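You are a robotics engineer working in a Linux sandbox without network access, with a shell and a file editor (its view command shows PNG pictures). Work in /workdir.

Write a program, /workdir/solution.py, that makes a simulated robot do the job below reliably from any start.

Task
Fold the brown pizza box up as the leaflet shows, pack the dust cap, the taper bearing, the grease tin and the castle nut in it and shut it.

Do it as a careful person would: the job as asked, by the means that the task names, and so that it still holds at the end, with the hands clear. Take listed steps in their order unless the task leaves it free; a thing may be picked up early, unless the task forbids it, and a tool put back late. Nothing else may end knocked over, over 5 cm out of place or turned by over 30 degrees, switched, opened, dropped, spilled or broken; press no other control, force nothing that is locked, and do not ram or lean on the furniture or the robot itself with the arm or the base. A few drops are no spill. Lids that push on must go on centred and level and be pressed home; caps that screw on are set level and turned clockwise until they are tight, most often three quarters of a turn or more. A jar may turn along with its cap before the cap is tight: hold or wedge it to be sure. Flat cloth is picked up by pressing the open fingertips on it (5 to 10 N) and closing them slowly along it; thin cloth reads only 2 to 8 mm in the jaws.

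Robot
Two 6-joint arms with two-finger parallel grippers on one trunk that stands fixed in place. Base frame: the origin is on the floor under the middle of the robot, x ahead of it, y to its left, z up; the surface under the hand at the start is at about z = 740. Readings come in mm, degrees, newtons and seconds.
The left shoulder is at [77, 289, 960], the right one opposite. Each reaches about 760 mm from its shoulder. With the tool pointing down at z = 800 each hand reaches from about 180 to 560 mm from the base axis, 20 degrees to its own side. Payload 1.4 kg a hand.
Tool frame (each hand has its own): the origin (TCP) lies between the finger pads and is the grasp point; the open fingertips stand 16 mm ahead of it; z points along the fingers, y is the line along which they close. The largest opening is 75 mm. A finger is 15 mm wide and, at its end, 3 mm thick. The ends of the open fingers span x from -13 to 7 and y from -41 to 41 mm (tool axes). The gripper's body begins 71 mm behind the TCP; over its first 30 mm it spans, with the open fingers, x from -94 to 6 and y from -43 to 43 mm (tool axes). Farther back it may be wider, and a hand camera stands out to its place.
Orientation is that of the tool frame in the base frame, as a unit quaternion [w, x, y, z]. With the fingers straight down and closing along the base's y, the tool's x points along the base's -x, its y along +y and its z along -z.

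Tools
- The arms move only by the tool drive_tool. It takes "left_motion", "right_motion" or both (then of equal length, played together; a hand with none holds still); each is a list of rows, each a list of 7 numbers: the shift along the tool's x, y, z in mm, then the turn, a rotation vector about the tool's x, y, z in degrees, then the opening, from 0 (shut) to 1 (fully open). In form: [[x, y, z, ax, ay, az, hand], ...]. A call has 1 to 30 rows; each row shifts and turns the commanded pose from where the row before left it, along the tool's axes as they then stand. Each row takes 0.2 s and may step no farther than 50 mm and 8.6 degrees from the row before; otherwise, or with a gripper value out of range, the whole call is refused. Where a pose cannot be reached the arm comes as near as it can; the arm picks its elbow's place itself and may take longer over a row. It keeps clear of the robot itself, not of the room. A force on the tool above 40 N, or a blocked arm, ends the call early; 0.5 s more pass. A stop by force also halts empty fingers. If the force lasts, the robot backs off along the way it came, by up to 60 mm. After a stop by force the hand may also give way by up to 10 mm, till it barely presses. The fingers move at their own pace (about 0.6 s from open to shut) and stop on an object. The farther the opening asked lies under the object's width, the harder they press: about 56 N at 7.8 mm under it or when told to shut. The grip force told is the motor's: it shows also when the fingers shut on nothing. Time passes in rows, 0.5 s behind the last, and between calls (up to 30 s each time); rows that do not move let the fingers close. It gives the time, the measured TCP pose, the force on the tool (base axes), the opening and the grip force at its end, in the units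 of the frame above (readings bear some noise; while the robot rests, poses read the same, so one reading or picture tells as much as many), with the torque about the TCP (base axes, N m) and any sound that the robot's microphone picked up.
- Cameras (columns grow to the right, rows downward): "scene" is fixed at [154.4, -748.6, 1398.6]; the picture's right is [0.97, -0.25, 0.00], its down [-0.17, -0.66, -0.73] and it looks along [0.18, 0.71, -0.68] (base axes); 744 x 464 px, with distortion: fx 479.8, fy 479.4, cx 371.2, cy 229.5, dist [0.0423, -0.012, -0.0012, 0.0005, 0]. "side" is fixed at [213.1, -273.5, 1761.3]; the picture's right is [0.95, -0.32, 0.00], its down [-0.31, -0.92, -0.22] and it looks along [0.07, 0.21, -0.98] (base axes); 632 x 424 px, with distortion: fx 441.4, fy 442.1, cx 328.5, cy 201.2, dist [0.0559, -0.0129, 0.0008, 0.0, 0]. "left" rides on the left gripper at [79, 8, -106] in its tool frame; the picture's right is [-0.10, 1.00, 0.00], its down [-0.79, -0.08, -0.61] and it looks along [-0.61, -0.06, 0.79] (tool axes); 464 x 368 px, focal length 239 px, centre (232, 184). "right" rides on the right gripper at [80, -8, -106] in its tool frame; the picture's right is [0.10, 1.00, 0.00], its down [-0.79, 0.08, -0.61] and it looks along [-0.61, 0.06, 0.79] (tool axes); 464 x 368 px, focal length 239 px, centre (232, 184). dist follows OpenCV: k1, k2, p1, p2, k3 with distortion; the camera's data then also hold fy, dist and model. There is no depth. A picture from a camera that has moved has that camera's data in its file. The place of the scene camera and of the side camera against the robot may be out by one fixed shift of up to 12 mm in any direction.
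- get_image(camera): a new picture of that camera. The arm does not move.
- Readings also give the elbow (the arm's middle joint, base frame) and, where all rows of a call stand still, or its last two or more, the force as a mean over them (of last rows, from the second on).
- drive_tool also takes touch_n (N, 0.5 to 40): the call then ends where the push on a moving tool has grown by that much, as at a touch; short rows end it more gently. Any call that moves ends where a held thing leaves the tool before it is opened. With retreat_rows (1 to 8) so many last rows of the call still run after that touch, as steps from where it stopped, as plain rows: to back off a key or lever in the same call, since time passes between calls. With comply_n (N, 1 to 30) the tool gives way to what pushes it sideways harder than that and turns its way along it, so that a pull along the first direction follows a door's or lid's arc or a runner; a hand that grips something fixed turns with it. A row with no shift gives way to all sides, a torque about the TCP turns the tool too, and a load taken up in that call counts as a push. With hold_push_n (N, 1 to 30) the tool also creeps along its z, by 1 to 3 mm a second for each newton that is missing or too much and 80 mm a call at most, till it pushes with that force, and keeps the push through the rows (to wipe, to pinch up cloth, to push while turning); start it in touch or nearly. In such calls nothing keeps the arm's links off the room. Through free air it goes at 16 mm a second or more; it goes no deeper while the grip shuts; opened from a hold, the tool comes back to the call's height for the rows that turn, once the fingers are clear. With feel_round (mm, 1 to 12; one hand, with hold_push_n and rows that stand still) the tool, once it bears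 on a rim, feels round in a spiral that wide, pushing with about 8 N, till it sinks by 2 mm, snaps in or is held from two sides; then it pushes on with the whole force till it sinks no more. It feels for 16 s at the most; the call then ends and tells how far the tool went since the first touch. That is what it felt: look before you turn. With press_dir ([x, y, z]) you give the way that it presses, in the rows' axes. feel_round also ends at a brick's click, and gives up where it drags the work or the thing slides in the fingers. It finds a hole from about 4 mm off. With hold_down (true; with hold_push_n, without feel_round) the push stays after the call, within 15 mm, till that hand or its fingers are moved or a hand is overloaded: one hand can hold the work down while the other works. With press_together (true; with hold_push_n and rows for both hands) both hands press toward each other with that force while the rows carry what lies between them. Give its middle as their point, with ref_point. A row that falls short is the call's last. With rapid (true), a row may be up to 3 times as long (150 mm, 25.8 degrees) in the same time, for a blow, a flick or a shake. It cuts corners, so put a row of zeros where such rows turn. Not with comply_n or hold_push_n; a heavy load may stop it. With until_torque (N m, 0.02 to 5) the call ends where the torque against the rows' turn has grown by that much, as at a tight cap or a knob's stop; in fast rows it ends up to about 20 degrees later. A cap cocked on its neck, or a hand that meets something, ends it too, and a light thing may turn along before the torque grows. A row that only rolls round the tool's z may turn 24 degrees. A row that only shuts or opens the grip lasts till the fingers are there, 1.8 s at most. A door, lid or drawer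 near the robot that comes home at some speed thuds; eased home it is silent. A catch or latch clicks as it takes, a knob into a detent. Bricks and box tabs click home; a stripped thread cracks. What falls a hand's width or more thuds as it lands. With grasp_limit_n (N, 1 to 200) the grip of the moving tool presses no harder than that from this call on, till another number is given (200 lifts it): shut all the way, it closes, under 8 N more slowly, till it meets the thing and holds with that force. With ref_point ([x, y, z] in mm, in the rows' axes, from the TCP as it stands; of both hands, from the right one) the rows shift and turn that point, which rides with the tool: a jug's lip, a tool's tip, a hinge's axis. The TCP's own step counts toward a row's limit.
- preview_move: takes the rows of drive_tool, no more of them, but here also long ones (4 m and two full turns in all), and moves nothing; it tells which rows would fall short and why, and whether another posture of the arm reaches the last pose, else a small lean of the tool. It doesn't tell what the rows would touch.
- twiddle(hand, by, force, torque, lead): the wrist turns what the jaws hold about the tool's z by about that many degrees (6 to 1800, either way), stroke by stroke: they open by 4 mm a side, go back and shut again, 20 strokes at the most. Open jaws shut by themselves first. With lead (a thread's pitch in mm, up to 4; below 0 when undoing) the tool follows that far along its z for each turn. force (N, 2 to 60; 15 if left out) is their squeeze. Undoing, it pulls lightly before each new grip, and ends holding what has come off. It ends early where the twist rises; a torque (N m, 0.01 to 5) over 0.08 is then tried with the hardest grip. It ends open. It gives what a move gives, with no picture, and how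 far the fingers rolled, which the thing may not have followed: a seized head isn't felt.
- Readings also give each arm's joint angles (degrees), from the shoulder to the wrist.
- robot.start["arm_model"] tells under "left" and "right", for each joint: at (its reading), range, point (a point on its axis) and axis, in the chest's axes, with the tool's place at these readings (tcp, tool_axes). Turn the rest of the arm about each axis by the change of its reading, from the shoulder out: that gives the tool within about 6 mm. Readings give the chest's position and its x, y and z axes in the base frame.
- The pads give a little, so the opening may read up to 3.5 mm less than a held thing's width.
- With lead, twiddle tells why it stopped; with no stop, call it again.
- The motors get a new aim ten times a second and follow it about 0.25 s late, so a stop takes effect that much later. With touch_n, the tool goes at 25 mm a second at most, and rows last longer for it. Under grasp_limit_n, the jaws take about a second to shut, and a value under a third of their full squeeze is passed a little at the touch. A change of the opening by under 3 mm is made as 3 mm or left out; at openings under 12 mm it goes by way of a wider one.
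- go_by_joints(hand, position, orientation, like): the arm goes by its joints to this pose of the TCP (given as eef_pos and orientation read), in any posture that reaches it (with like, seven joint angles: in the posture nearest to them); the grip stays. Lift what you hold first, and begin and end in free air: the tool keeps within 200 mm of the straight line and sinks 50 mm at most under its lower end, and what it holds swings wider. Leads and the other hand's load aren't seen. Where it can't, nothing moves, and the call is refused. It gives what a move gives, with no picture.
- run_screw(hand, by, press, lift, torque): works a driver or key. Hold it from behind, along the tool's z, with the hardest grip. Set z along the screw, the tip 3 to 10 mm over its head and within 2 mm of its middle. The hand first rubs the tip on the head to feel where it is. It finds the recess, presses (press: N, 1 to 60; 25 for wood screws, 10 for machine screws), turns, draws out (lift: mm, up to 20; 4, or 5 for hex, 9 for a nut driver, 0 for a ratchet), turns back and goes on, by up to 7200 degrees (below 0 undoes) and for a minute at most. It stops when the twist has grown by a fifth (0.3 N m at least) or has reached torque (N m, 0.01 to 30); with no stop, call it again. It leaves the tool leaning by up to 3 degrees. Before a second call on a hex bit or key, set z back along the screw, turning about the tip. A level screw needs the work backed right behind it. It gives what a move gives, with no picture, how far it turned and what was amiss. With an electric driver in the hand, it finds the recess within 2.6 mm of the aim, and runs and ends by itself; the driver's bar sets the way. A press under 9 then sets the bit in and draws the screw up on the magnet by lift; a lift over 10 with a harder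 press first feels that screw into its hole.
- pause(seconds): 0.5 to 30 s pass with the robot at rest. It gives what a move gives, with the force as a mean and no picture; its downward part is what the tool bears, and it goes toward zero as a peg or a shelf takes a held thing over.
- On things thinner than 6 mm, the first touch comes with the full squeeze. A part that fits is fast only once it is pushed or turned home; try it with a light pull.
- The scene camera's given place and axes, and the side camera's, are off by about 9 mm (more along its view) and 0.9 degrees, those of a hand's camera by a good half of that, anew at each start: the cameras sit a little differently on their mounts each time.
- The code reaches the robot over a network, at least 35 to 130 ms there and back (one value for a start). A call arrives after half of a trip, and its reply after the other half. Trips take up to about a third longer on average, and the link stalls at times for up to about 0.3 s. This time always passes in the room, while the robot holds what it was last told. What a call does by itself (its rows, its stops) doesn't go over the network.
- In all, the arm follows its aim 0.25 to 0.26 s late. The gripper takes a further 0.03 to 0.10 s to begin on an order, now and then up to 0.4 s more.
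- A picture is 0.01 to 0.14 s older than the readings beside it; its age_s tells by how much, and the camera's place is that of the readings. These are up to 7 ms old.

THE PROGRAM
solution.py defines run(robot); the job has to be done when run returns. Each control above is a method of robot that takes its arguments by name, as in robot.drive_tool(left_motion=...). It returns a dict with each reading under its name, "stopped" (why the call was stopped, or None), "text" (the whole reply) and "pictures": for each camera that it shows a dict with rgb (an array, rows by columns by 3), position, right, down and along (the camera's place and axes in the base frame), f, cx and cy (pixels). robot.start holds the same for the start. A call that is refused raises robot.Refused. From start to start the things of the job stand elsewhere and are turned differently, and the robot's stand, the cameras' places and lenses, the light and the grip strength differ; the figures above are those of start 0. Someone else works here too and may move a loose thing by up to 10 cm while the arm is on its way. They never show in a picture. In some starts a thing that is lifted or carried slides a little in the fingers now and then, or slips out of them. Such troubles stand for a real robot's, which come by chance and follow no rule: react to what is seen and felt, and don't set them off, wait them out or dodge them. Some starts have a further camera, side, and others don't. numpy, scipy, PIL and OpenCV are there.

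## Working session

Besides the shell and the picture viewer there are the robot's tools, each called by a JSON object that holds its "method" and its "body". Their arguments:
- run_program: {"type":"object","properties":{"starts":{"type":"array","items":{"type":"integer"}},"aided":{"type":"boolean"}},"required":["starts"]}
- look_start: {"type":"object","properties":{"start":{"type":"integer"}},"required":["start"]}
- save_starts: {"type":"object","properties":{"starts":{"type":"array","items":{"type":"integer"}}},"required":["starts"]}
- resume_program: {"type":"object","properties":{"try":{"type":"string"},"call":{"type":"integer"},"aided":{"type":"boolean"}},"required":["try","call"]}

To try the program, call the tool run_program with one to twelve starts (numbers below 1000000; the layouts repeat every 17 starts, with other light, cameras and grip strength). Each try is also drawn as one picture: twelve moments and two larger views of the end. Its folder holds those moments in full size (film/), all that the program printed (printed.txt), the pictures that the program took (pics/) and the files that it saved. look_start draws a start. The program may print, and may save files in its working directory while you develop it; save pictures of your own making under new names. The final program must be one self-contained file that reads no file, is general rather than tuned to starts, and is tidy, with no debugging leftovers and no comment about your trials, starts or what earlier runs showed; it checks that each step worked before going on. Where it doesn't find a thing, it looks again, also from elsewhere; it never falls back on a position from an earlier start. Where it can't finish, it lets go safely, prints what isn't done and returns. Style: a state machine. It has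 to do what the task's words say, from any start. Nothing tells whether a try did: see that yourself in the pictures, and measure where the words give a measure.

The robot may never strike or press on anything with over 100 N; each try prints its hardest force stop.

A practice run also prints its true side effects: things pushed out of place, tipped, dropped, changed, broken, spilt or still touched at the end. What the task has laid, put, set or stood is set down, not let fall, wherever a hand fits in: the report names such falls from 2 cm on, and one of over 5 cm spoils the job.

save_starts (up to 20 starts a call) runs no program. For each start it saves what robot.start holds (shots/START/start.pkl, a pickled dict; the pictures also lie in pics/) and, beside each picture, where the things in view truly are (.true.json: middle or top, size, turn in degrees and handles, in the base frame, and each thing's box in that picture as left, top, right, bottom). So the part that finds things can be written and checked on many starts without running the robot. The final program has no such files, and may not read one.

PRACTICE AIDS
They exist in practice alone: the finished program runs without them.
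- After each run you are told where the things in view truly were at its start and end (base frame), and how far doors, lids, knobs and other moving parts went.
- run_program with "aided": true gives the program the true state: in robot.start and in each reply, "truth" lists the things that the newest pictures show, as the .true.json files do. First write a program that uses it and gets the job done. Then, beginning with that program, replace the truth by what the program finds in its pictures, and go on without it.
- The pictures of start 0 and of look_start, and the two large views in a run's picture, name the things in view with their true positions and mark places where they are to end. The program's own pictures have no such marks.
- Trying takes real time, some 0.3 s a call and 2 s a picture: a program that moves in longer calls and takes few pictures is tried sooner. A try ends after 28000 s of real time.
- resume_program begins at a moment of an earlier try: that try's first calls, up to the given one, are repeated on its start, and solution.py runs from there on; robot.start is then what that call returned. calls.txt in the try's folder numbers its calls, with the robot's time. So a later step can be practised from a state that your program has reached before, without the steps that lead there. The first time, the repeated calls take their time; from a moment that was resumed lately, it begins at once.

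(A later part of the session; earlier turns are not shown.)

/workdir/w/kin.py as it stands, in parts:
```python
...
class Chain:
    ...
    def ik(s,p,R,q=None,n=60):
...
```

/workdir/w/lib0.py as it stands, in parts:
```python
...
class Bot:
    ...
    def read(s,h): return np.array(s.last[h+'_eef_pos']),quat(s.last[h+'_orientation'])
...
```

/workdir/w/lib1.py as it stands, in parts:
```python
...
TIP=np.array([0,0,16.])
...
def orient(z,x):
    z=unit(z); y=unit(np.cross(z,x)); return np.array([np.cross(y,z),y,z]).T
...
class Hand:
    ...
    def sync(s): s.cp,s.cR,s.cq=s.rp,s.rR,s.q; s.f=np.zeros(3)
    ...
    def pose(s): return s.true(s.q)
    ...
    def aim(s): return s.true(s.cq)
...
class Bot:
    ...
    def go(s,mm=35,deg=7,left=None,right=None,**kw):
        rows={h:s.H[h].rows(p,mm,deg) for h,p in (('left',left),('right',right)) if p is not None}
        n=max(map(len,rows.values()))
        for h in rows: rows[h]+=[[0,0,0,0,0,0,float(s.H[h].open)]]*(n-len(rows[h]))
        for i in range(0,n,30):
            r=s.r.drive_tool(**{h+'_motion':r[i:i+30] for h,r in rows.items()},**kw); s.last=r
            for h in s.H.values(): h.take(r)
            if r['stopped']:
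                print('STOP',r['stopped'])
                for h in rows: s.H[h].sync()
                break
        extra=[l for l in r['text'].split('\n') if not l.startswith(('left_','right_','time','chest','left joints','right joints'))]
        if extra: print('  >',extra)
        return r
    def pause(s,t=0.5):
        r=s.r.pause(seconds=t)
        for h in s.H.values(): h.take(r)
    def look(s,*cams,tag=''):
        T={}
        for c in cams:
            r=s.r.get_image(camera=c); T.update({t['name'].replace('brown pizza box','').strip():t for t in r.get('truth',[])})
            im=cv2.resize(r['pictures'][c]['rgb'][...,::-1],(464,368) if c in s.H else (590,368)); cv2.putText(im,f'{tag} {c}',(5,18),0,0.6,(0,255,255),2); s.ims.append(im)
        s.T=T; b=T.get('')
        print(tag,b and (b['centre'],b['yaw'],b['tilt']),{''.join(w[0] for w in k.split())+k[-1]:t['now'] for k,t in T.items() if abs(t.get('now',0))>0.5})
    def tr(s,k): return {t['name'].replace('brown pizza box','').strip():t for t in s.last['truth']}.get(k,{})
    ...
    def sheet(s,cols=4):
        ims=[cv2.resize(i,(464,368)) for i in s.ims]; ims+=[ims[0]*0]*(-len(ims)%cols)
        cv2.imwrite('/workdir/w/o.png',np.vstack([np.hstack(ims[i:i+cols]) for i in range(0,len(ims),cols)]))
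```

View /workdir/start0/pics/000_scene.png

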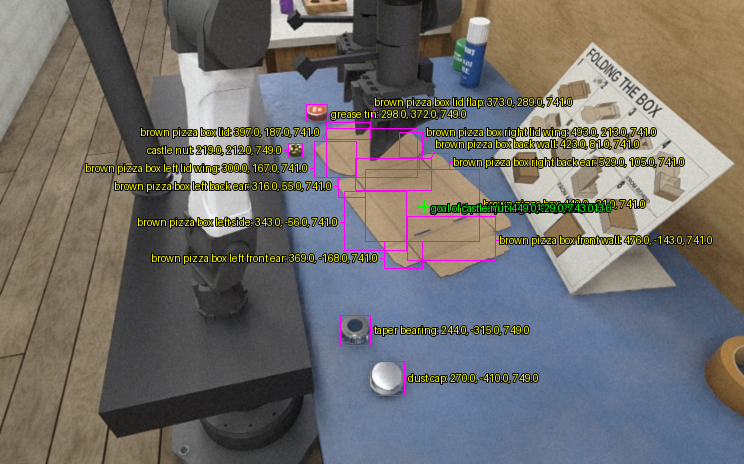

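View /workdir/w/o.png

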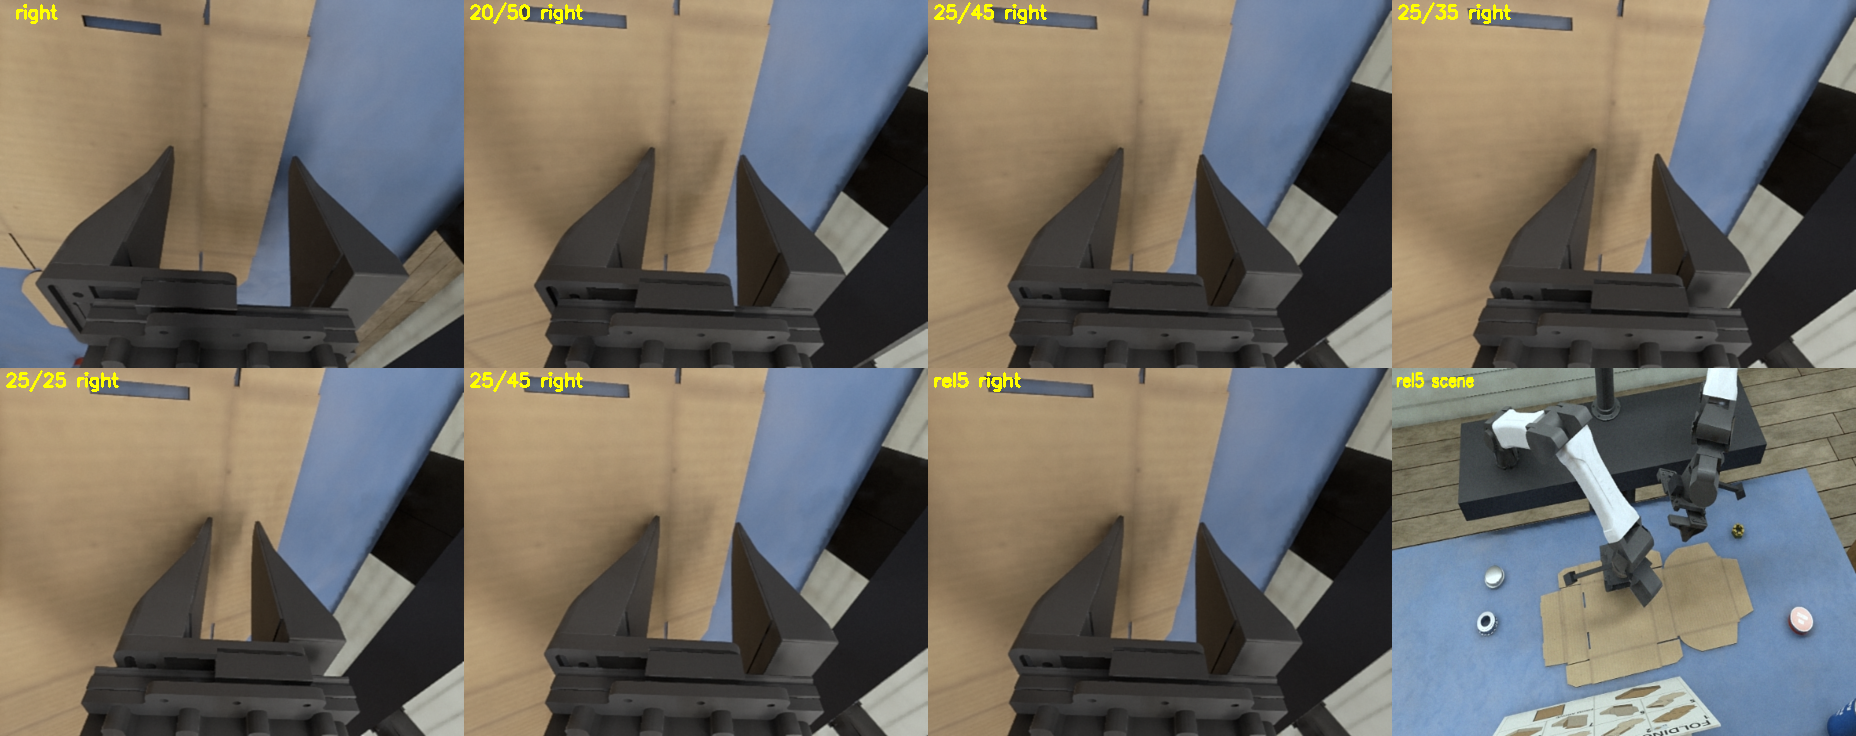

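View /workdir/w/leaf.png

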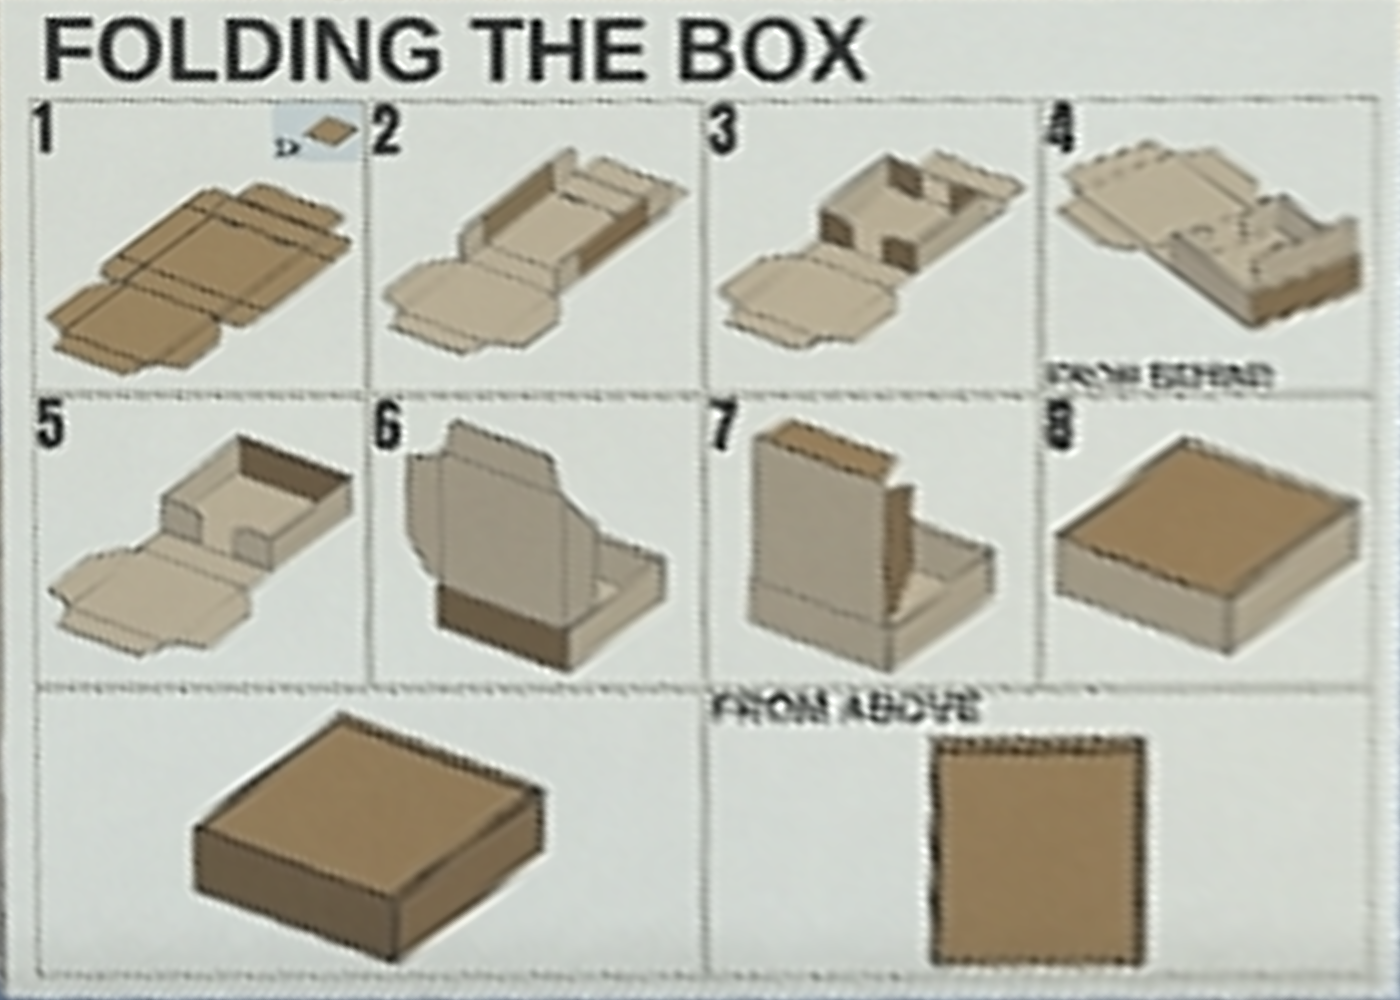

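```bash
cd /workdir; cat runs/013_start7/printed.txt | head -60; cat shots/7/pics/*side*.true.json | python3 -c "
import json,sys
for t in json.load(sys.stdin): print(t)" | head -40
```

```text
 ([433.0, -53.0, 741.0], 0.0, 0) {}
down 0.0 [433.0, -53.0, 741.0] [-0.5  0.6 16.3] 69.9 0.1
closed 0.4 [433.0, -53.0, 741.0] [-6.1  0.7 14.8] 58.7 3.6
(-1, 58) 2.6 [433.0, -53.0, 741.0] [-6.7 -0.1 13.4] 58.7 3.2
(1, 55) 5.3 [434.0, -53.0, 741.0] [-5.4  0.5 12.5] 56.0 7.5
(4, 55) 8.0 [434.0, -53.0, 741.0] [-6.8 -0.2 14.5] 55.9 7.3
(10, 52) 0.5 [435.0, -53.0, 741.0] [-4.7 -0.3 12.6] 51.5 0.1
down 0.5 [436.0, -53.0, 742.0] [-1.4  0.7 16.5] 69.4 0.1
closed 1.0 [434.0, -53.0, 741.0] [-7.2  1.1 16.9] 60.0 8.9
(-1, 58) 2.8 [434.0, -53.0, 741.0] [-5.3  1.4 14.8] 60.0 8.7
(1, 55) 5.4 [435.0, -53.0, 741.0] [-6.6  0.2 15. ] 56.3 7.4
(4, 55) 8.9 [435.0, -53.0, 741.0] [-5.9  2.  16.4] 56.2 6.7
(10, 52) 0.3 [437.0, -53.0, 741.0] [-4.8  1.4 15. ] 51.7 0.1
down 0.3 [438.0, -54.0, 742.0] [ 0.9  2.4 16. ] 69.5 0.0
closed 0.7 [437.0, -54.0, 741.0] [-6.8  0.9 15.6] 59.1 8.6
(-1, 58) 2.7 [437.0, -54.0, 741.0] [-5.7  1.4 15. ] 59.0 8.9
(1, 55) 5.3 [438.0, -54.0, 741.0] [-6.5  1.4 15.1] 56.0 6.5
(4, 55) 8.4 [438.0, -54.0, 741.0] [-4.3  1.4 14.1] 55.9 5.7
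(10, 52) 0.4 [440.0, -54.0, 741.0] [-4.5  0.  14.5] 51.5 0.0
(20, 50) 0.4 [440.0, -54.0, 741.0] [-3.2 -0.1 14.9] 50.1 0.0
20/50 ([440.0, -54.0, 741.0], 0.0, 0) {}
(25, 45) 0.4 [440.0, -54.0, 741.0] [-3.3  2.1 13.9] 44.6 0.0
25/45 ([440.0, -54.0, 741.0], 0.0, 0) {}
(25, 35) 0.4 [439.0, -54.0, 741.0] [-2.7  0.7 12.1] 34.2 0.1
25/35 ([439.0, -54.0, 741.0], 0.0, 0) {}
(25, 25) 0.4 [438.0, -55.0, 741.0] [-2.   0.4 11.7] 24.8 0.0
25/25 ([438.0, -55.0, 741.0], 0.0, 0) {}
(25, 45) 0.4 [438.0, -55.0, 741.0] [ 3.9  4.5 14.1] 44.4 0.0
25/45 ([438.0, -55.0, 741.0], 0.0, 0) {}
rel5 ([438.0, -55.0, 741.0], 0.0, 0) {}
time_s
things
```

```bash
cd /workdir; cat > solution.py <<'E'
import sys; sys.path.insert(0,'/workdir/w')
from lib1 import *
def run(robot):
    b=Bot(robot,*pickle.load(open('/workdir/w/cal7.pkl','rb'))); o=np.array([433.2,-52.7,740]); L,Rr=b.H['left'],b.H['right']
    def W(u,z,t,g,f=0,op=None):
        R=orient([-np.tan(np.radians(t)),0,-1],[0,-1,0]); sg=np.sign(R[0,1])
        return (o+[u,-20,z]-R@[0,sg*g/2,0],R,g/75 if op is None else op,(0,0,-f))
    def pr(t): print(t,b.tr('left side').get('now'),b.tr('')['centre'],Rr.F,Rr.width,b.last['right_finger_force'])
    b.go(left=[([330,130,850],orient([0,-0.5,-1],[0,1,0]),1)],right=[W(-69,100,-3,70),W(-69,12,-3,70)]); b.look('right')
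    for lim,T,dg in ((7,15,8),(10,15,8),(13,15,8),(10,15,3),(7,15,3),(16,15,8)):
        o[0]=b.tr('')['centre'][0]; f=11; print('VAR',lim,T,dg)
        b.go(mm=3,right=[W(-69,3,-4,70)]+[W(-69,3,-4,70,f)]*2); pr('down')
        b.go(right=[W(-70,3,-4,66,f,0)]*2+[W(-70,3,-4,62,f,0)]*3,grasp_limit_n=lim); pr('closed')
        g=Rr.width+2
        for t in (T,T+15,T+30):
            b.go(deg=dg,right=[W(-70,3,t,g,f,0)]); pr((t,g))
            if b.tr('left side')['now']<5: break
        if b.tr('left side')['now']>8: break
        b.go(right=[W(-69,10,10,70)]*2+[W(-69,8,-3,70)])
    b.look('right','scene',tag='up')
    b.go(right=[W(-70,3,t,g,f,1)]*2); pr('open')
    b.go(right=[W(-70,60,t,75)]); pr('away')
    b.pause(5); b.look('right','scene',tag='rel5')
    b.sheet()
E
```

```text
(no output)
```

{"method": "run_program", "body": {"starts": [7], "aided": true}}

```text
start 7: the program crashed; ended at 46 s after 24 calls; force stops 0; side effects: kit box left side is still touched; picture: runs/014_start7/film.png
truly, at the start (base frame, mm): brown pizza box middle [433.0, -53.0, 741.0], turned 0.0 degrees; dust cap middle [291.0, -372.0, 749.0], turned -15.0 degrees; brown pizza box inside top [433.0, -51.0, 743.0], turned 0.0 degrees; taper bearing middle [398.0, -391.0, 749.0], turned -2.0 degrees; grease tin middle [548.0, 400.0, 749.0], turned -127.0 degrees; castle nut middle [306.0, 323.0, 749.0], turned 110.0 degrees; brown pizza box left front ear middle [323.0, -167.0, 741.0], turned to -0.0 degrees (shut 90.0, open 0.0); brown pizza box wall top middle [433.0, -196.0, 741.0], turned to -0.0 degrees (shut 90.0, open 0.0); brown pizza box front wall middle [433.0, -168.0, 741.0], turned to -0.0 degrees (shut 90.0, open 0.0); brown pizza box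 inner wall middle [432.0, -225.0, 741.0], turned to -0.0 degrees (shut 90.0, open 0.0); brown pizza box left side middle [323.0, -52.0, 741.0], turned to 0.0 degrees (shut 90.0, open 0.0); brown pizza box left back ear middle [324.0, 62.0, 741.0], turned to 0.0 degrees (shut 90.0, open 0.0); brown pizza box right front ear middle [542.0, -168.0, 741.0], turned to -0.0 degrees (shut 90.0, open 0.0); brown pizza box left lid wing middle [335.0, 175.0, 741.0], turned to 0.0 degrees (shut 90.0, open 0.0); brown pizza box back wall middle [434.0, 62.0, 741.0], turned to -0.0 degrees (shut 90.0, open 0.0); brown pizza box right side middle [543.0, -53.0, 741.0], turned to 0.0 degrees (shut 90.0, open 0.0)
truly, at the end (base frame, mm): brown pizza box middle [436.0, -58.0, 741.0], turned 0.0 degrees; dust cap middle [291.0, -372.0, 749.0], turned -15.0 degrees; brown pizza box inside top [436.0, -56.0, 743.0], turned 0.0 degrees; taper bearing middle [398.0, -391.0, 749.0], turned -2.0 degrees; grease tin middle [548.0, 400.0, 749.0], turned -127.0 degrees; castle nut middle [306.0, 323.0, 749.0], turned 110.0 degrees; brown pizza box left side middle [327.0, -59.0, 745.0], turned to 8.5 degrees (shut 90.0, open 0.0); brown pizza box left front ear middle [328.0, -174.0, 745.0], turned to 0.0 degrees (shut 90.0, open 0.0); brown pizza box left lid wing middle [336.0, 169.0, 742.0], turned to 0.0 degrees (shut 90.0, open 0.0); brown pizza box left back ear middle [327.0, 56.0, 745.0], turned to 0.0 degrees (shut 90.0, open 0.0); brown pizza box front wall middle [437.0, -173.0, 742.0], turned to 0.1 degrees (shut 90.0, open 0.0); brown pizza box wall top middle [437.0, -202.0, 742.0], turned to -0.0 degrees (shut 90.0, open 0.0); brown pizza box back wall middle [436.0, 57.0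, 742.0], turned to 0.0 degrees (shut 90.0, open 0.0); brown pizza box lid middle [435.0, 166.0, 742.0], turned to -0.0 degrees (shut 90.0, open 0.0); brown pizza box inner wall middle [437.0, -230.0, 742.0], turned to -0.0 degrees (shut 90.0, open 0.0); brown pizza box right side middle [546.0, -57.0, 742.0], turned to 0.0 degrees (shut 90.0, open 0.0)
truly, parts that move: brown pizza box left front ear turns from 90 (shut) to 0 (open) degrees: -0 at the start, -0 to -0 on the way, 0 at the end; brown pizza box wall top turns from 90 (shut) to 0 (open) degrees: -0 at the start, -0 to -0 on the way, -0 at the end; brown pizza box front wall turns from 90 (shut) to 0 (open) degrees: -0 at the start, -0 to 0.2 on the way, 0.1 at the end; brown pizza box inner wall turns from 90 (shut) to 0 (open) degrees: -0 at the start, -0 to -0 on the way, -0 at the end; brown pizza box left side turns from 90 (shut) to 0 (open) degrees: 0 at the start, 0 to 20.5 on the way, 8.5 at the end; brown pizza box left back ear turns from 90 (shut) to 0 (open) degrees: 0 at the start, 0 to 0 on the way, 0 at the end; brown pizza box right front ear turns from 90 (shut) to 0 (open) degrees: -0 at the start, -0 to -0 on the way, -0 at the end; brown pizza box left lid wing turns from 90 (shut) to 0 (open) degrees: 0 at the start, 0 to 0 on the way, 0 at the end
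 ([433.0, -53.0, 741.0], 0.0, 0) {}
VAR 7 15 8
down 0.0 [433.0, -53.0, 741.0] [ 2.3  1.3 18.5] 69.7 0.1
closed 0.1 [432.0, -53.0, 741.0] [-5.4  0.1 17.6] 53.2 6.9
(15, 55.2) 0.1 [431.0, -53.0, 741.0] [-4.4 -1.2  9.5] 38.2 0.1
VAR 10 15 8
down 0.1 [434.0, -54.0, 742.0] [ 1.2  1.1 19.1] 69.7 0.0
closed 0.1 [434.0, -54.0, 741.0] [-5.  -0.3 16. ] 53.6 8.9
(15, 55.6) 2.0 [433.0, -54.0, 741.0] [-4.2 -1.8 11.9] 38.2 0.1
VAR 13 15 8
down 2.0 [433.0, -55.0, 742.0] [ 3.2  2.  19.3] 69.9 0.0
closed 3.0 [433.0, -55.0, 741.0] [-4.1  1.8 17.9] 54.3 14.4
(15, 56.3) 3.1 [432.0, -55.0, 741.0] [-4.2 -1.9  9.8] 34.8 0.0
VAR 10 15 3
down 3.1 [434.0, -56.0, 742.0] [ 2.2  2.1 17.5] 69.3 0.0
closed 3.5 [433.0, -56.0, 741.0] [-5.7  1.  20.2] 56.0 10.2
(15, 58.0) 20.5 [433.0, -56.0, 741.0] [-4.3  1.7 15.2] 55.3 7.0
(30, 58.0) 3.9 [432.0, -56.0, 741.0] [-3.8  0.2 10.3] 34.0 0.0
VAR 7 15 3
down 3.9 [434.0, -58.0, 742.0] [ 3.   2.6 19.6] 69.4 0.0
closed 4.8 [435.0, -58.0, 741.0] [-4.2  0.8 17.7] 52.3 5.0
(15, 54.3) 19.4 [437.0, -58.0, 741.0] [ 0.1  3.4 12.4] 47.0 9.0
(30, 54.3) 8.5 [437.0, -58.0, 741.0] [-5.  -2.   7.1] 14.6 0.0
UNREACH right 32 [344.8 -72.7 762.2] [ 33.3  76.5  38.   94.8  71.5 -59.4]
UNREACH right 98 [344.8 -72.7 762.2] [ 32.7  88.2  13.2  94.8  70.4 -60.8]
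UNREACH right 152 [344.8 -72.7 762.2] [ 32.2  84.6  18.6  94.8  69.3 -62.1]
UNREACH right 159 [344.8 -72.7 762.2] [ 31.7  84.7  18.6  93.6  68.3 -63.4]
UNREACH right 167 [344.8 -72.7 762.2] [ 31.3  84.8  18.6  92.2  67.3 -64.8]
Traceback (most recent call last):
  File "solution.py", line 16, in run
    b.go(deg=dg,right=[W(-70,3,t,g,f,0)]); pr((t,g))
    ~~~~^^^^^^^^^^^^^^^^^^^^^^^^^^^^^^^^^
  File "/workdir/w/lib1.py", line 51, in go
    r=s.r.drive_tool(**{h+'_motion':r[i:i+30] for h,r in rows.items()},**kw); s.last=r
Refused: row 2 steps farther than a row can; nothing moved
```

```bash
cd /workdir; cat > solution.py <<'E'
import sys; sys.path.insert(0,'/workdir/w')
from lib1 import *
def run(robot):
    b=Bot(robot,*pickle.load(open('/workdir/w/cal7.pkl','rb'))); o=np.array([437,-58,740.]); L,Rr=b.H['left'],b.H['right']
    def pr(t): print(t,b.tr('left side').get('now'),b.tr('')['centre'],Rr.F,Rr.pose[0]-o,Rr.aim[0]-o)
    b.go(right=[(Rr.pose[0]+[0,0,40],None,.2)],grasp_limit_n=200)
    RR=orient([1,0,-1],[0,-1,0]); RL=orient([0,-0.5,-1],[0,1,0])
    b.go(right=[(o+[-150,-40,40],RR,0),(o+[-150,-40,8],RR,0)],left=[(o+[-10,50,60],RL,0),(o+[-10,50,8],RL,0)])
    b.go(mm=3,left=[(o+[-10,50,3],RL,0)]+[(o+[-10,50,3],RL,0,(0,0,-8))]*2,right=[(o+[-150,-40,2.5],RR,0)]*2); b.look('right','scene',tag='a'); pr('a')
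    o[:2]=b.tr('')['centre'][:2]
    def A(th,r=42):
        t=np.radians(th); return (o+[-84-r*np.cos(t)-4*np.sin(t),-40,max(2.5,1.5+r*np.sin(t)-4*np.cos(t))],RR,0)
    b.go(mm=4,right=[A(5)]*2); pr('in'); cur=5
    for T in (25,35,50,70,90,105,120,135):
        b.go(mm=8,right=[A(t) for t in np.arange(cur,T+1,5)]+[A(T)]*2); pr(('to',T)); 
        if T in(50,90,120,135): b.look('right',tag=str(T))
        cur=max(5,T-55)
        b.go(mm=8,right=[A(t) for t in np.arange(T,cur-1,-5)]+[A(cur)]*2); pr('   back')
    b.pause(10); pr('10s'); b.look('right','scene',tag='rel')
    b.sheet()
E
```

```text
(no output)
```

{"method": "resume_program", "body": {"try": "014_start7", "call": 23, "aided": true}}

```text
start 7: the program ran to its end; ended at 117 s after 29 calls; force stops 1, the hardest at 45 N; side effects: none; picture: runs/015_start7/film.png
truly, at the start (base frame, mm): brown pizza box middle [433.0, -53.0, 741.0], turned 0.0 degrees; dust cap middle [291.0, -372.0, 749.0], turned -15.0 degrees; brown pizza box inside top [433.0, -51.0, 743.0], turned 0.0 degrees; taper bearing middle [398.0, -391.0, 749.0], turned -2.0 degrees; grease tin middle [548.0, 400.0, 749.0], turned -127.0 degrees; castle nut middle [306.0, 323.0, 749.0], turned 110.0 degrees; brown pizza box left front ear middle [323.0, -167.0, 741.0], turned to -0.0 degrees (shut 90.0, open 0.0); brown pizza box wall top middle [433.0, -196.0, 741.0], turned to -0.0 degrees (shut 90.0, open 0.0); brown pizza box front wall middle [433.0, -168.0, 741.0], turned to -0.0 degrees (shut 90.0, open 0.0); brown pizza box inner wall middle [432.0, -225.0, 741.0], turned to -0.0 degrees (shut 90.0, open 0.0); brown pizza box left side middle [323.0, -52.0, 741.0], turned to 0.0 degrees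 (shut 90.0, open 0.0); brown pizza box left back ear middle [324.0, 62.0, 741.0], turned to 0.0 degrees (shut 90.0, open 0.0); brown pizza box right front ear middle [542.0, -168.0, 741.0], turned to -0.0 degrees (shut 90.0, open 0.0); brown pizza box left lid wing middle [335.0, 175.0, 741.0], turned to 0.0 degrees (shut 90.0, open 0.0); brown pizza box back wall middle [434.0, 62.0, 741.0], turned to -0.0 degrees (shut 90.0, open 0.0); brown pizza box right side middle [543.0, -53.0, 741.0], turned to 0.0 degrees (shut 90.0, open 0.0)
truly, at the end (base frame, mm): brown pizza box middle [422.0, -64.0, 742.0], turned -1.0 degrees; dust cap middle [291.0, -372.0, 749.0], turned -15.0 degrees; brown pizza box inside top [422.0, -62.0, 743.0], turned -1.0 degrees; taper bearing middle [398.0, -391.0, 749.0], turned -2.0 degrees; grease tin middle [548.0, 400.0, 749.0], turned -127.0 degrees; castle nut middle [306.0, 323.0, 749.0], turned 110.0 degrees; brown pizza box left side middle [313.0, -62.0, 745.0], turned to 6.9 degrees (shut 90.0, open 0.0); brown pizza box left front ear middle [311.0, -177.0, 745.0], turned to 0.0 degrees (shut 90.0, open 0.0); brown pizza box left back ear middle [314.0, 52.0, 745.0], turned to 0.0 degrees (shut 90.0, open 0.0); brown pizza box back wall middle [424.0, 51.0, 742.0], turned to 0.0 degrees (shut 90.0, open 0.0); brown pizza box left lid wing middle [326.0, 165.0, 742.0], turned to 0.2 degrees (shut 90.0, open 0.0); brown pizza box front wall middle [420.0, -179.0, 742.0], turned to 0.3 degrees (shut 90.0, open 0.0); brown pizza box lid middle [425.0, 160.0, 742.0], turned to -0.0 degrees (shut 90.0, open 0.0); brown pizza box wall top middle [420.0, -208.0, 742.0], turned to -0.0 degrees (shut 90.0, open 0.0); brown pizza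 box inner wall middle [419.0, -236.0, 742.0], turned to -0.0 degrees (shut 90.0, open 0.0); brown pizza box right lid wing middle [525.0, 162.0, 742.0], turned to 0.0 degrees (shut 90.0, open 0.0)
truly, parts that move: brown pizza box left front ear turns from 90 (shut) to 0 (open) degrees: -0 at the start, -0 to -0 on the way, 0 at the end; brown pizza box wall top turns from 90 (shut) to 0 (open) degrees: -0 at the start, -0 to -0 on the way, -0 at the end; brown pizza box front wall turns from 90 (shut) to 0 (open) degrees: -0 at the start, -0 to 0.4 on the way, 0.3 at the end; brown pizza box inner wall turns from 90 (shut) to 0 (open) degrees: -0 at the start, -0 to -0 on the way, -0 at the end; brown pizza box left side turns from 90 (shut) to 0 (open) degrees: 0 at the start, 0 to 20.5 on the way, 6.9 at the end; brown pizza box left back ear turns from 90 (shut) to 0 (open) degrees: 0 at the start, 0 to 0 on the way, 0 at the end; brown pizza box right front ear turns from 90 (shut) to 0 (open) degrees: -0 at the start, -0 to -0 on the way, -0 at the end; brown pizza box left lid wing turns from 90 (shut) to 0 (open) degrees: 0 at the start, 0 to 0.2 on the way, 0.2 at the end
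and 3.0 degrees)']
a ([436.0, -58.0, 742.0], 0.0, 0) {'lse': 8.4}
a 8.4 [436.0, -58.0, 742.0] [ 4.2  1.6 -1.7] [-105.3  -17.2   15. ] [-150.   -40.     2.5]
in 3.2 [436.0, -58.0, 746.0] [-0.7  2.1  7.3] [-95.9 -15.5   2.2] [-126.2  -40.     2.5]
('to', 25) 6.9 [442.0, -57.0, 742.0] [-4.1 -2.5  1.3] [-81.8 -15.5   3.6] [-123.8  -40.    15.6]
   back 5.3 [442.0, -57.0, 742.0] [ 5.2  2.7 12. ] [-84.8 -14.5   2.1] [-126.2  -40.     2.5]
('to', 35) 6.9 [442.0, -57.0, 742.0] [-4.7 -2.5  1.5] [-71.3 -16.1   4.3] [-120.7  -40.    22.3]
   back 6.9 [440.0, -58.0, 741.0] [5.1 0.1 9.4] [-79.  -16.5   2.2] [-126.2  -40.     2.5]
('to', 50) 6.9 [440.0, -58.0, 742.0] [-4.7 -2.8  1.3] [-60.  -17.8   4.1] [-114.1  -40.    31.1]
50 ([440.0, -58.0, 742.0], 2.0, 0) {'lse': 6.9}
   back 6.9 [433.0, -58.0, 741.0] [7.  1.2 9.8] [-77.7 -17.8   2.2] [-126.2  -40.     2.5]
('to', 70) 6.9 [433.0, -59.0, 741.0] [-6.1 -1.8  5.6] [-55.3 -18.3   2.5] [-102.1  -40.    39.6]
   back 6.9 [425.0, -59.0, 741.0] [5.9 1.4 4. ] [-79.6 -17.7   2.8] [-125.6  -40.     8.5]
('to', 90) 6.9 [425.0, -59.0, 741.0] [-5.2  2.2 16.8] [-54.  -19.    1.2] [-88.  -40.   43.5]
90 ([425.0, -59.0, 741.0], -1.0, 0) {'lse': 6.9}
   back 6.9 [421.0, -60.0, 742.0] [ 4.4  2.5 -0.8] [-71.4 -18.1   3.8] [-120.7  -40.    22.3]
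('to', 105) 6.9 [422.0, -61.0, 741.0] [-3.   4.9 27.1] [-55.  -19.3  -0.2] [-77.  -40.   43.1]
   back 6.9 [422.0, -61.0, 741.0] [5.8 2.8 1.3] [-58.6 -17.    3.5] [-114.1  -40.    31.1]
('to', 120) 6.9 [422.0, -61.0, 741.0] [-1.7  5.4 33.2] [-58.6 -21.4  -5.3] [-66.5 -40.   39.9]
120 ([422.0, -61.0, 741.0], -1.0, 0) {'lse': 6.9}
   back 6.9 [422.0, -61.0, 741.0] [4.5 3.6 5.6] [-55.9 -18.3   2.8] [-105.4  -40.    37.9]
STOP stopped in row 15 (right hand): the force on the tool passed its limit at 45 N (the readings are from after the stop); the commanded pose is now the measured one
  > ['stops so far: 1, the hardest at 45 N', 'stopped in row 15 (right hand): the force on the tool passed its limit at 45 N (the readings are from after the stop); the commanded pose is now the measured one']
('to', 135) 6.9 [421.0, -62.0, 741.0] [0.  0.4 7.9] [-65.5 -22.5   2.5] [-65.5 -22.5   2.5]
135 ([421.0, -62.0, 741.0], -1.0, 0) {'lse': 6.9}
  > ['stops so far: 1, the hardest at 45 N']
   back 6.9 [422.0, -64.0, 742.0] [ 1.6  1.1 -1.9] [-87.4 -38.   36.1] [-95.2 -40.   42.2]
10s 6.9 [422.0, -64.0, 742.0] [ 1.   0.5 -1.4] [-87.6 -38.1  36.2] [-95.2 -40.   42.2]
rel ([422.0, -64.0, 742.0], -1.0, 0) {'lse': 6.9}
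```

```bash
cd /workdir; python3 - <<'E'
s=open('solution.py').read()
s=s.replace("b.go(right=[(Rr.pose[0]+[0,0,40],None,.2)],grasp_limit_n=200)","b.go(right=[(Rr.pose[0]+[0,0,50],None,.2)]*3,grasp_limit_n=200); Rr.sync()")
open('solution.py','w').write(s)
E
```

```text
(no output)
```

{"method": "resume_program", "body": {"try": "014_start7", "call": 23, "aided": true}}

```text
start 7: the program ran to its end; ended at 117 s after 29 calls; force stops 1, the hardest at 42 N; side effects: none; picture: runs/016_start7/film.png
truly, at the start (base frame, mm): brown pizza box middle [433.0, -53.0, 741.0], turned 0.0 degrees; dust cap middle [291.0, -372.0, 749.0], turned -15.0 degrees; brown pizza box inside top [433.0, -51.0, 743.0], turned 0.0 degrees; taper bearing middle [398.0, -391.0, 749.0], turned -2.0 degrees; grease tin middle [548.0, 400.0, 749.0], turned -127.0 degrees; castle nut middle [306.0, 323.0, 749.0], turned 110.0 degrees; brown pizza box left front ear middle [323.0, -167.0, 741.0], turned to -0.0 degrees (shut 90.0, open 0.0); brown pizza box wall top middle [433.0, -196.0, 741.0], turned to -0.0 degrees (shut 90.0, open 0.0); brown pizza box front wall middle [433.0, -168.0, 741.0], turned to -0.0 degrees (shut 90.0, open 0.0); brown pizza box inner wall middle [432.0, -225.0, 741.0], turned to -0.0 degrees (shut 90.0, open 0.0); brown pizza box left side middle [323.0, -52.0, 741.0], turned to 0.0 degrees (shut 90.0, open 0.0); brown pizza box left back ear middle [324.0, 62.0, 741.0], turned to 0.0 degrees (shut 90.0, open 0.0); brown pizza box right front ear middle [542.0, -168.0, 741.0], turned to -0.0 degrees (shut 90.0, open 0.0); brown pizza box left lid wing middle [335.0, 175.0, 741.0], turned to 0.0 degrees (shut 90.0, open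 0.0); brown pizza box back wall middle [434.0, 62.0, 741.0], turned to -0.0 degrees (shut 90.0, open 0.0); brown pizza box right side middle [543.0, -53.0, 741.0], turned to 0.0 degrees (shut 90.0, open 0.0)
truly, at the end (base frame, mm): brown pizza box middle [434.0, -62.0, 742.0], turned 0.0 degrees; dust cap middle [291.0, -372.0, 749.0], turned -15.0 degrees; brown pizza box inside top [434.0, -60.0, 743.0], turned 0.0 degrees; taper bearing middle [398.0, -391.0, 749.0], turned -2.0 degrees; grease tin middle [548.0, 400.0, 749.0], turned -127.0 degrees; castle nut middle [306.0, 323.0, 749.0], turned 110.0 degrees; brown pizza box left side middle [325.0, -62.0, 745.0], turned to 8.3 degrees (shut 90.0, open 0.0); brown pizza box left front ear middle [326.0, -177.0, 745.0], turned to 0.0 degrees (shut 90.0, open 0.0); brown pizza box left back ear middle [325.0, 52.0, 745.0], turned to 0.0 degrees (shut 90.0, open 0.0); brown pizza box left lid wing middle [334.0, 165.0, 742.0], turned to 0.0 degrees (shut 90.0, open 0.0); brown pizza box back wall middle [434.0, 53.0, 741.0], turned to -0.0 degrees (shut 90.0, open 0.0); brown pizza box lid middle [433.0, 162.0, 741.0], turned to 0.0 degrees (shut 90.0, open 0.0); brown pizza box front wall middle [435.0, -177.0, 742.0], turned to 0.0 degrees (shut 90.0, open 0.0); brown pizza box wall top middle [435.0, -206.0, 742.0], turned to -0.0 degrees (shut 90.0, open 0.0); brown pizza box inner wall middle [435.0, -234.0, 742.0], turned to -0.0 degrees (shut 90.0, open 0.0); brown pizza box right back ear middle [543.0, 53.0, 742.0], turned to 0.0 degrees (shut 90.0, open 0.0)
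truly, parts that move: brown pizza box left front ear turns from 90 (shut) to 0 (open) degrees: -0 at the start, -0 to -0 on the way, 0 at the end; brown pizza box wall top turns from 90 (shut) to 0 (open) degrees: -0 at the start, -0 to -0 on the way, -0 at the end; brown pizza box front wall turns from 90 (shut) to 0 (open) degrees: -0 at the start, -0 to 0.1 on the way, 0 at the end; brown pizza box inner wall turns from 90 (shut) to 0 (open) degrees: -0 at the start, -0 to -0 on the way, -0 at the end; brown pizza box left side turns from 90 (shut) to 0 (open) degrees: 0 at the start, 0 to 8.5 on the way, 8.3 at the end; brown pizza box left back ear turns from 90 (shut) to 0 (open) degrees: 0 at the start, 0 to 0 on the way, 0 at the end; brown pizza box right front ear turns from 90 (shut) to 0 (open) degrees: -0 at the start, -0 to -0 on the way, -0 at the end; brown pizza box left lid wing turns from 90 (shut) to 0 (open) degrees: 0 at the start, 0 to 0 on the way, 0 at the end
rees)']
a ([436.0, -58.0, 742.0], 0.0, 0) {'lse': 8.4}
a 8.4 [436.0, -58.0, 742.0] [ 4.4  1.7 -2. ] [-106.2  -17.4   22.6] [-150.   -40.     2.5]
in 8.4 [436.0, -58.0, 742.0] [-4.  -2.6  1.4] [-93.5 -15.8   6.5] [-126.2  -40.     2.5]
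('to', 25) 8.4 [436.0, -58.0, 742.0] [-3.4 -1.9  0.5] [-80.6 -15.4  10.1] [-123.8  -40.    15.6]
   back 8.3 [436.0, -58.0, 742.0] [5.3 3.1 0.8] [-91.5 -16.8   4. ] [-126.2  -40.     2.5]
('to', 35) 8.3 [436.0, -58.0, 742.0] [-4.3 -2.9  1.1] [-72.9 -15.   11.7] [-120.7  -40.    22.3]
   back 8.3 [436.0, -58.0, 742.0] [ 4.   2.1 -1.3] [-92.6 -16.4   5. ] [-126.2  -40.     2.5]
('to', 50) 8.3 [436.0, -58.0, 742.0] [-4.8 -2.4  1.5] [-61.8 -16.4  11.6] [-114.1  -40.    31.1]
50 ([436.0, -58.0, 742.0], 0.0, 0) {'lse': 8.3}
   back 8.3 [436.0, -58.0, 742.0] [ 4.4  2.5 -1.8] [-92.9 -17.2   5.1] [-126.2  -40.     2.5]
('to', 70) 8.3 [436.0, -58.0, 742.0] [-5.  -3.   1.3] [-49.9 -16.1   5.7] [-102.1  -40.    39.6]
   back 8.3 [436.0, -58.0, 742.0] [ 4.6  2.6 -1.9] [-88.1 -17.8   7.6] [-125.6  -40.     8.5]
('to', 90) 8.3 [436.0, -58.0, 741.0] [-5.2 -0.4  9.6] [-43.7 -18.4   2.2] [-88.  -40.   43.5]
90 ([436.0, -58.0, 741.0], 0.0, 0) {'lse': 8.3}
   back 8.3 [436.0, -58.0, 742.0] [ 5.2  3.4 -2.2] [-74.9 -18.3  11. ] [-120.7  -40.    22.3]
('to', 105) 8.3 [436.0, -58.0, 741.0] [-3.3  3.  19.4] [-44.7 -17.6   0.8] [-77.  -40.   43.1]
   back 8.3 [435.0, -58.0, 742.0] [ 5.3  3.1 -2. ] [-63.8 -18.9   9.1] [-114.1  -40.    31.1]
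('to', 120) 8.3 [436.0, -59.0, 741.0] [-0.8  4.9 29.2] [-47.8 -19.8  -3. ] [-66.5 -40.   39.9]
120 ([436.0, -59.0, 741.0], 0.0, 0) {'lse': 8.3}
   back 8.3 [435.0, -59.0, 742.0] [ 5.9  3.4 -2.3] [-52.3 -17.6   4.5] [-105.4  -40.    37.9]
STOP stopped in row 17 (right hand): the force on the tool passed its limit at 42 N (the readings are from after the stop); the commanded pose is now the measured one
  > ['stops so far: 1, the hardest at 42 N', 'stopped in row 17 (right hand): the force on the tool passed its limit at 42 N (the readings are from after the stop); the commanded pose is now the measured one']
('to', 135) 8.3 [435.0, -60.0, 741.0] [-4.3  4.5 40.9] [-51.9 -20.6   2.7] [-51.9 -20.6   2.7]
135 ([435.0, -60.0, 741.0], 0.0, 0) {'lse': 8.3}
  > ['stops so far: 1, the hardest at 42 N']
   back 8.3 [434.0, -62.0, 742.0] [ 1.9  1.5 -2.8] [-90.7 -39.2  37.4] [-95.2 -40.   42.2]
10s 8.3 [434.0, -62.0, 742.0] [ 1.5  1.  -2.3] [-91.  -39.3  37.5] [-95.2 -40.   42.2]
rel ([434.0, -62.0, 742.0], 0.0, 0) {'lse': 8.3}
```

```bash
cd /workdir; head -c 1500 runs/016_start7/printed.txt; echo; sed -n 22,30p runs/016_start7/calls.txt | cut -c1-400
```

```text
UNREACH right 3 [347.3 -68.3 794.7] [ 34.1  65.7  48.1  94.8  73.3 -58.7]
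  > ['right hand out of reach, approached as far as the arm can: row 2 (row 2: joint 4 at its end (1 is at the shoulder); short by 24.0 mm and 0.0 degrees)']
  > ['left hand out of reach, approached as far as the arm can: row 3 (row 3: the arm would meet the other arm; short by 21.0 mm and 0.0 degrees)', 'right hand out of reach, approached as far as the arm can: row 3 (row 3: the arm would meet the other arm; short by 4.0 mm and 3.0 degrees)']
a ([436.0, -58.0, 742.0], 0.0, 0) {'lse': 8.4}
a 8.4 [436.0, -58.0, 742.0] [ 4.4  1.7 -2. ] [-106.2  -17.4   22.6] [-150.   -40.     2.5]
in 8.4 [436.0, -58.0, 742.0] [-4.  -2.6  1.4] [-93.5 -15.8   6.5] [-126.2  -40.     2.5]
('to', 25) 8.4 [436.0, -58.0, 742.0] [-3.4 -1.9  0.5] [-80.6 -15.4  10.1] [-123.8  -40.    15.6]
   back 8.3 [436.0, -58.0, 742.0] [5.3 3.1 0.8] [-91.5 -16.8   4. ] [-126.2  -40.     2.5]
('to', 35) 8.3 [436.0, -58.0, 742.0] [-4.3 -2.9  1.1] [-72.9 -15.   11.7] [-120.7  -40.    22.3]
   back 8.3 [436.0, -58.0, 742.0] [ 4.   2.1 -1.3] [-92.6 -16.4   5. ] [-126.2  -40.     2.5]
('to', 50) 8.3 [436.0, -58.0, 742.0] [-4.8 -2.4  1.5] [-61.8 -16.4  11.6] [-114.1  -40.    31.1]
50 ([436.0, -58.0, 742.0], 0.0, 0) {'lse': 8.3}
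   back 8.3 [436.0, -58.0, 742.0] [ 4.4  2.5 -1.8] [-92.9 -17.2   5.1] [-126.2  -40.     2.5]
('to', 70) 8.3 [436.0, -58.0, 742.0] [-5.  -3.   1.3] [-49.9 -16.1   5.7] [-102.1  -40.    39.6]
   back 8.3 [436.0, -58.0, 742.0] [
22 41.9 s drive_tool
23 45.5 s drive_tool
24 46.5 s drive_tool
25 48.2 s drive_tool
26 49.6 s drive_tool
27 49.8 s get_image
28 49.9 s get_image
29 51.9 s drive_tool
30 53.9 s drive_tool
```

```bash
cd /workdir; grep -n "reach" runs/014_start7/printed.txt runs/013_start7/printed.txt | cut -c1-200 | head; cat > w/reach.py <<'E'
import sys; sys.path.insert(0,'/workdir/w')
from lib1 import *
st,cal=pickle.load(open('/workdir/w/cal7.pkl','rb'))
for h in ('right',):
    ch=Chain(st,h); print(ch.q0,ch.rng.tolist()); print(ch.pt); print(np.round(ch.ax,2)); print(ch.tcp)
    for name,xd in (('x=-y',[0,-1,0]),('x=-x',[-1,0,0]),('x=+x',[1,0,0]),('x=+y',[0,1,0])):
      print(name)
      for y in (-150,0,150):
        row=[]
        for x in (200,260,320,380,440,500,560):
            ok=[]
            for t in range(-70,71,5):
                R=orient([-np.sin(np.radians(t)),0,-np.cos(np.radians(t))],xd)
                best=9
                for q6 in (0,100,-100):
                    q0=np.array(ch.q0); q0[5]=q6
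                    q,e=ch.ik(np.array([x,y,745.])-R@TIP,R,q0,30); best=min(best,e)
                    if e<1: break
                if best<1: ok.append(t)
            row.append(f'{x}:[{min(ok)},{max(ok)}]' if ok else f'{x}:-')
        print('  y',y,' '.join(row))
E
python3 w/reach.py
```

```text
[17.3 15.2 93.6 71.5 89.9 17.1] [[-148.0, 173.0], [-88.0, 118.0], [2.0, 175.0], [-88.0, 88.0], [2.0, 178.0], [-118.0, 118.0]]
[[  60.  -300.1  919.2]
 [  79.1 -294.1  960.1]
 [ 145.2 -273.6 1214.8]
 [ 385.2 -199.  1192.7]
 [ 422.5 -187.4 1118.5]
 [ 384.6 -199.1 1083.5]]
[[ 0.   0.   1. ]
 [-0.3  0.9  0. ]
 [-0.3  0.9  0. ]
 [-0.3  0.9  0. ]
 [-0.9 -0.3  0. ]
 [-0.   0.  -1. ]]
[ 339.8 -199.2  952.7]
x=-y
  y -150 200:[-70,65] 260:[-70,55] 320:[-70,45] 380:[-65,30] 440:[-70,20] 500:[-70,10] 560:[-70,-5]
  y 0 200:[-70,50] 260:[-70,40] 320:[-70,30] 380:[-70,15] 440:[-70,5] 500:[-70,-10] 560:[-70,-20]
  y 150 200:[-70,15] 260:[-70,0] 320:[-70,-15] 380:[-70,-25] 440:[-70,-40] 500:[-70,-55] 560:-
x=-x
  y -150 200:[-70,65] 260:[-70,55] 320:[-65,40] 380:[-65,30] 440:[-70,15] 500:[-70,5] 560:[-70,-10]
  y 0 200:[-70,55] 260:[-70,40] 320:[-70,30] 380:[-70,15] 440:[-70,0] 500:[-70,-10] 560:[-70,-25]
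  y 150 200:[-70,25] 260:[-70,10] 320:[-70,-5] 380:[-70,-20] 440:[-70,-30] 500:[-70,-45] 560:[-70,-55]
x=+x
  y -150 200:[-70,-5] 260:[-70,-35] 320:- 380:- 440:- 500:- 560:-
  y 0 200:[-70,15] 260:[-70,0] 320:[-60,-25] 380:- 440:- 500:- 560:-
  y 150 200:[-70,30] 260:[-70,20] 320:[-70,5] 380:[-50,-15] 440:- 500:- 560:-
x=+y
  y -150 200:[20,70] 260:[0,60] 320:[-25,45] 380:[-55,35] 440:[-60,25] 500:[-65,15] 560:[-70,5]
  y 0 200:[55,60] 260:[50,50] 320:[40,40] 380:- 440:[-70,-65] 500:[-70,-55] 560:[-70,-35]
  y 150 200:- 260:- 320:- 380:- 440:- 500:[-70,-70] 560:[-70,-65]
```

```bash
cd /workdir; python3 - <<'E'
s=open('w/lib1.py').read()
s=s.replace("            if r['stopped']:\n                print('STOP',r['stopped'])","            if r['stopped'] or 'out of reach' in r['text']:\n                print('STOP',r['stopped'])")
open('w/lib1.py','w').write(s)
s=open('solution.py').read()
s=s.replace("b.go(right=[(Rr.pose[0]+[0,0,50],None,.2)]*3,grasp_limit_n=200); Rr.sync()","b.go(right=[(Rr.pose[0]+[-20,0,40],None,.2)]*3,grasp_limit_n=200); Rr.sync()")
s=s.replace("RL=orient([0,-0.5,-1],[0,1,0])","RL=orient([0,-0.7,-1],[0,1,0])").replace("[-10,50,","[10,75,")
s=s.replace("    b.go(right=[(o+[-150,-40,40],RR,0),(o+[-150,-40,8],RR,0)],left=","    b.go(right=[(o+[-150,-40,40],RR,0),(o+[-150,-40,8],RR,0)]);b.go(left=")
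open('solution.py','w').write(s)
E
```

```text
(no output)
```

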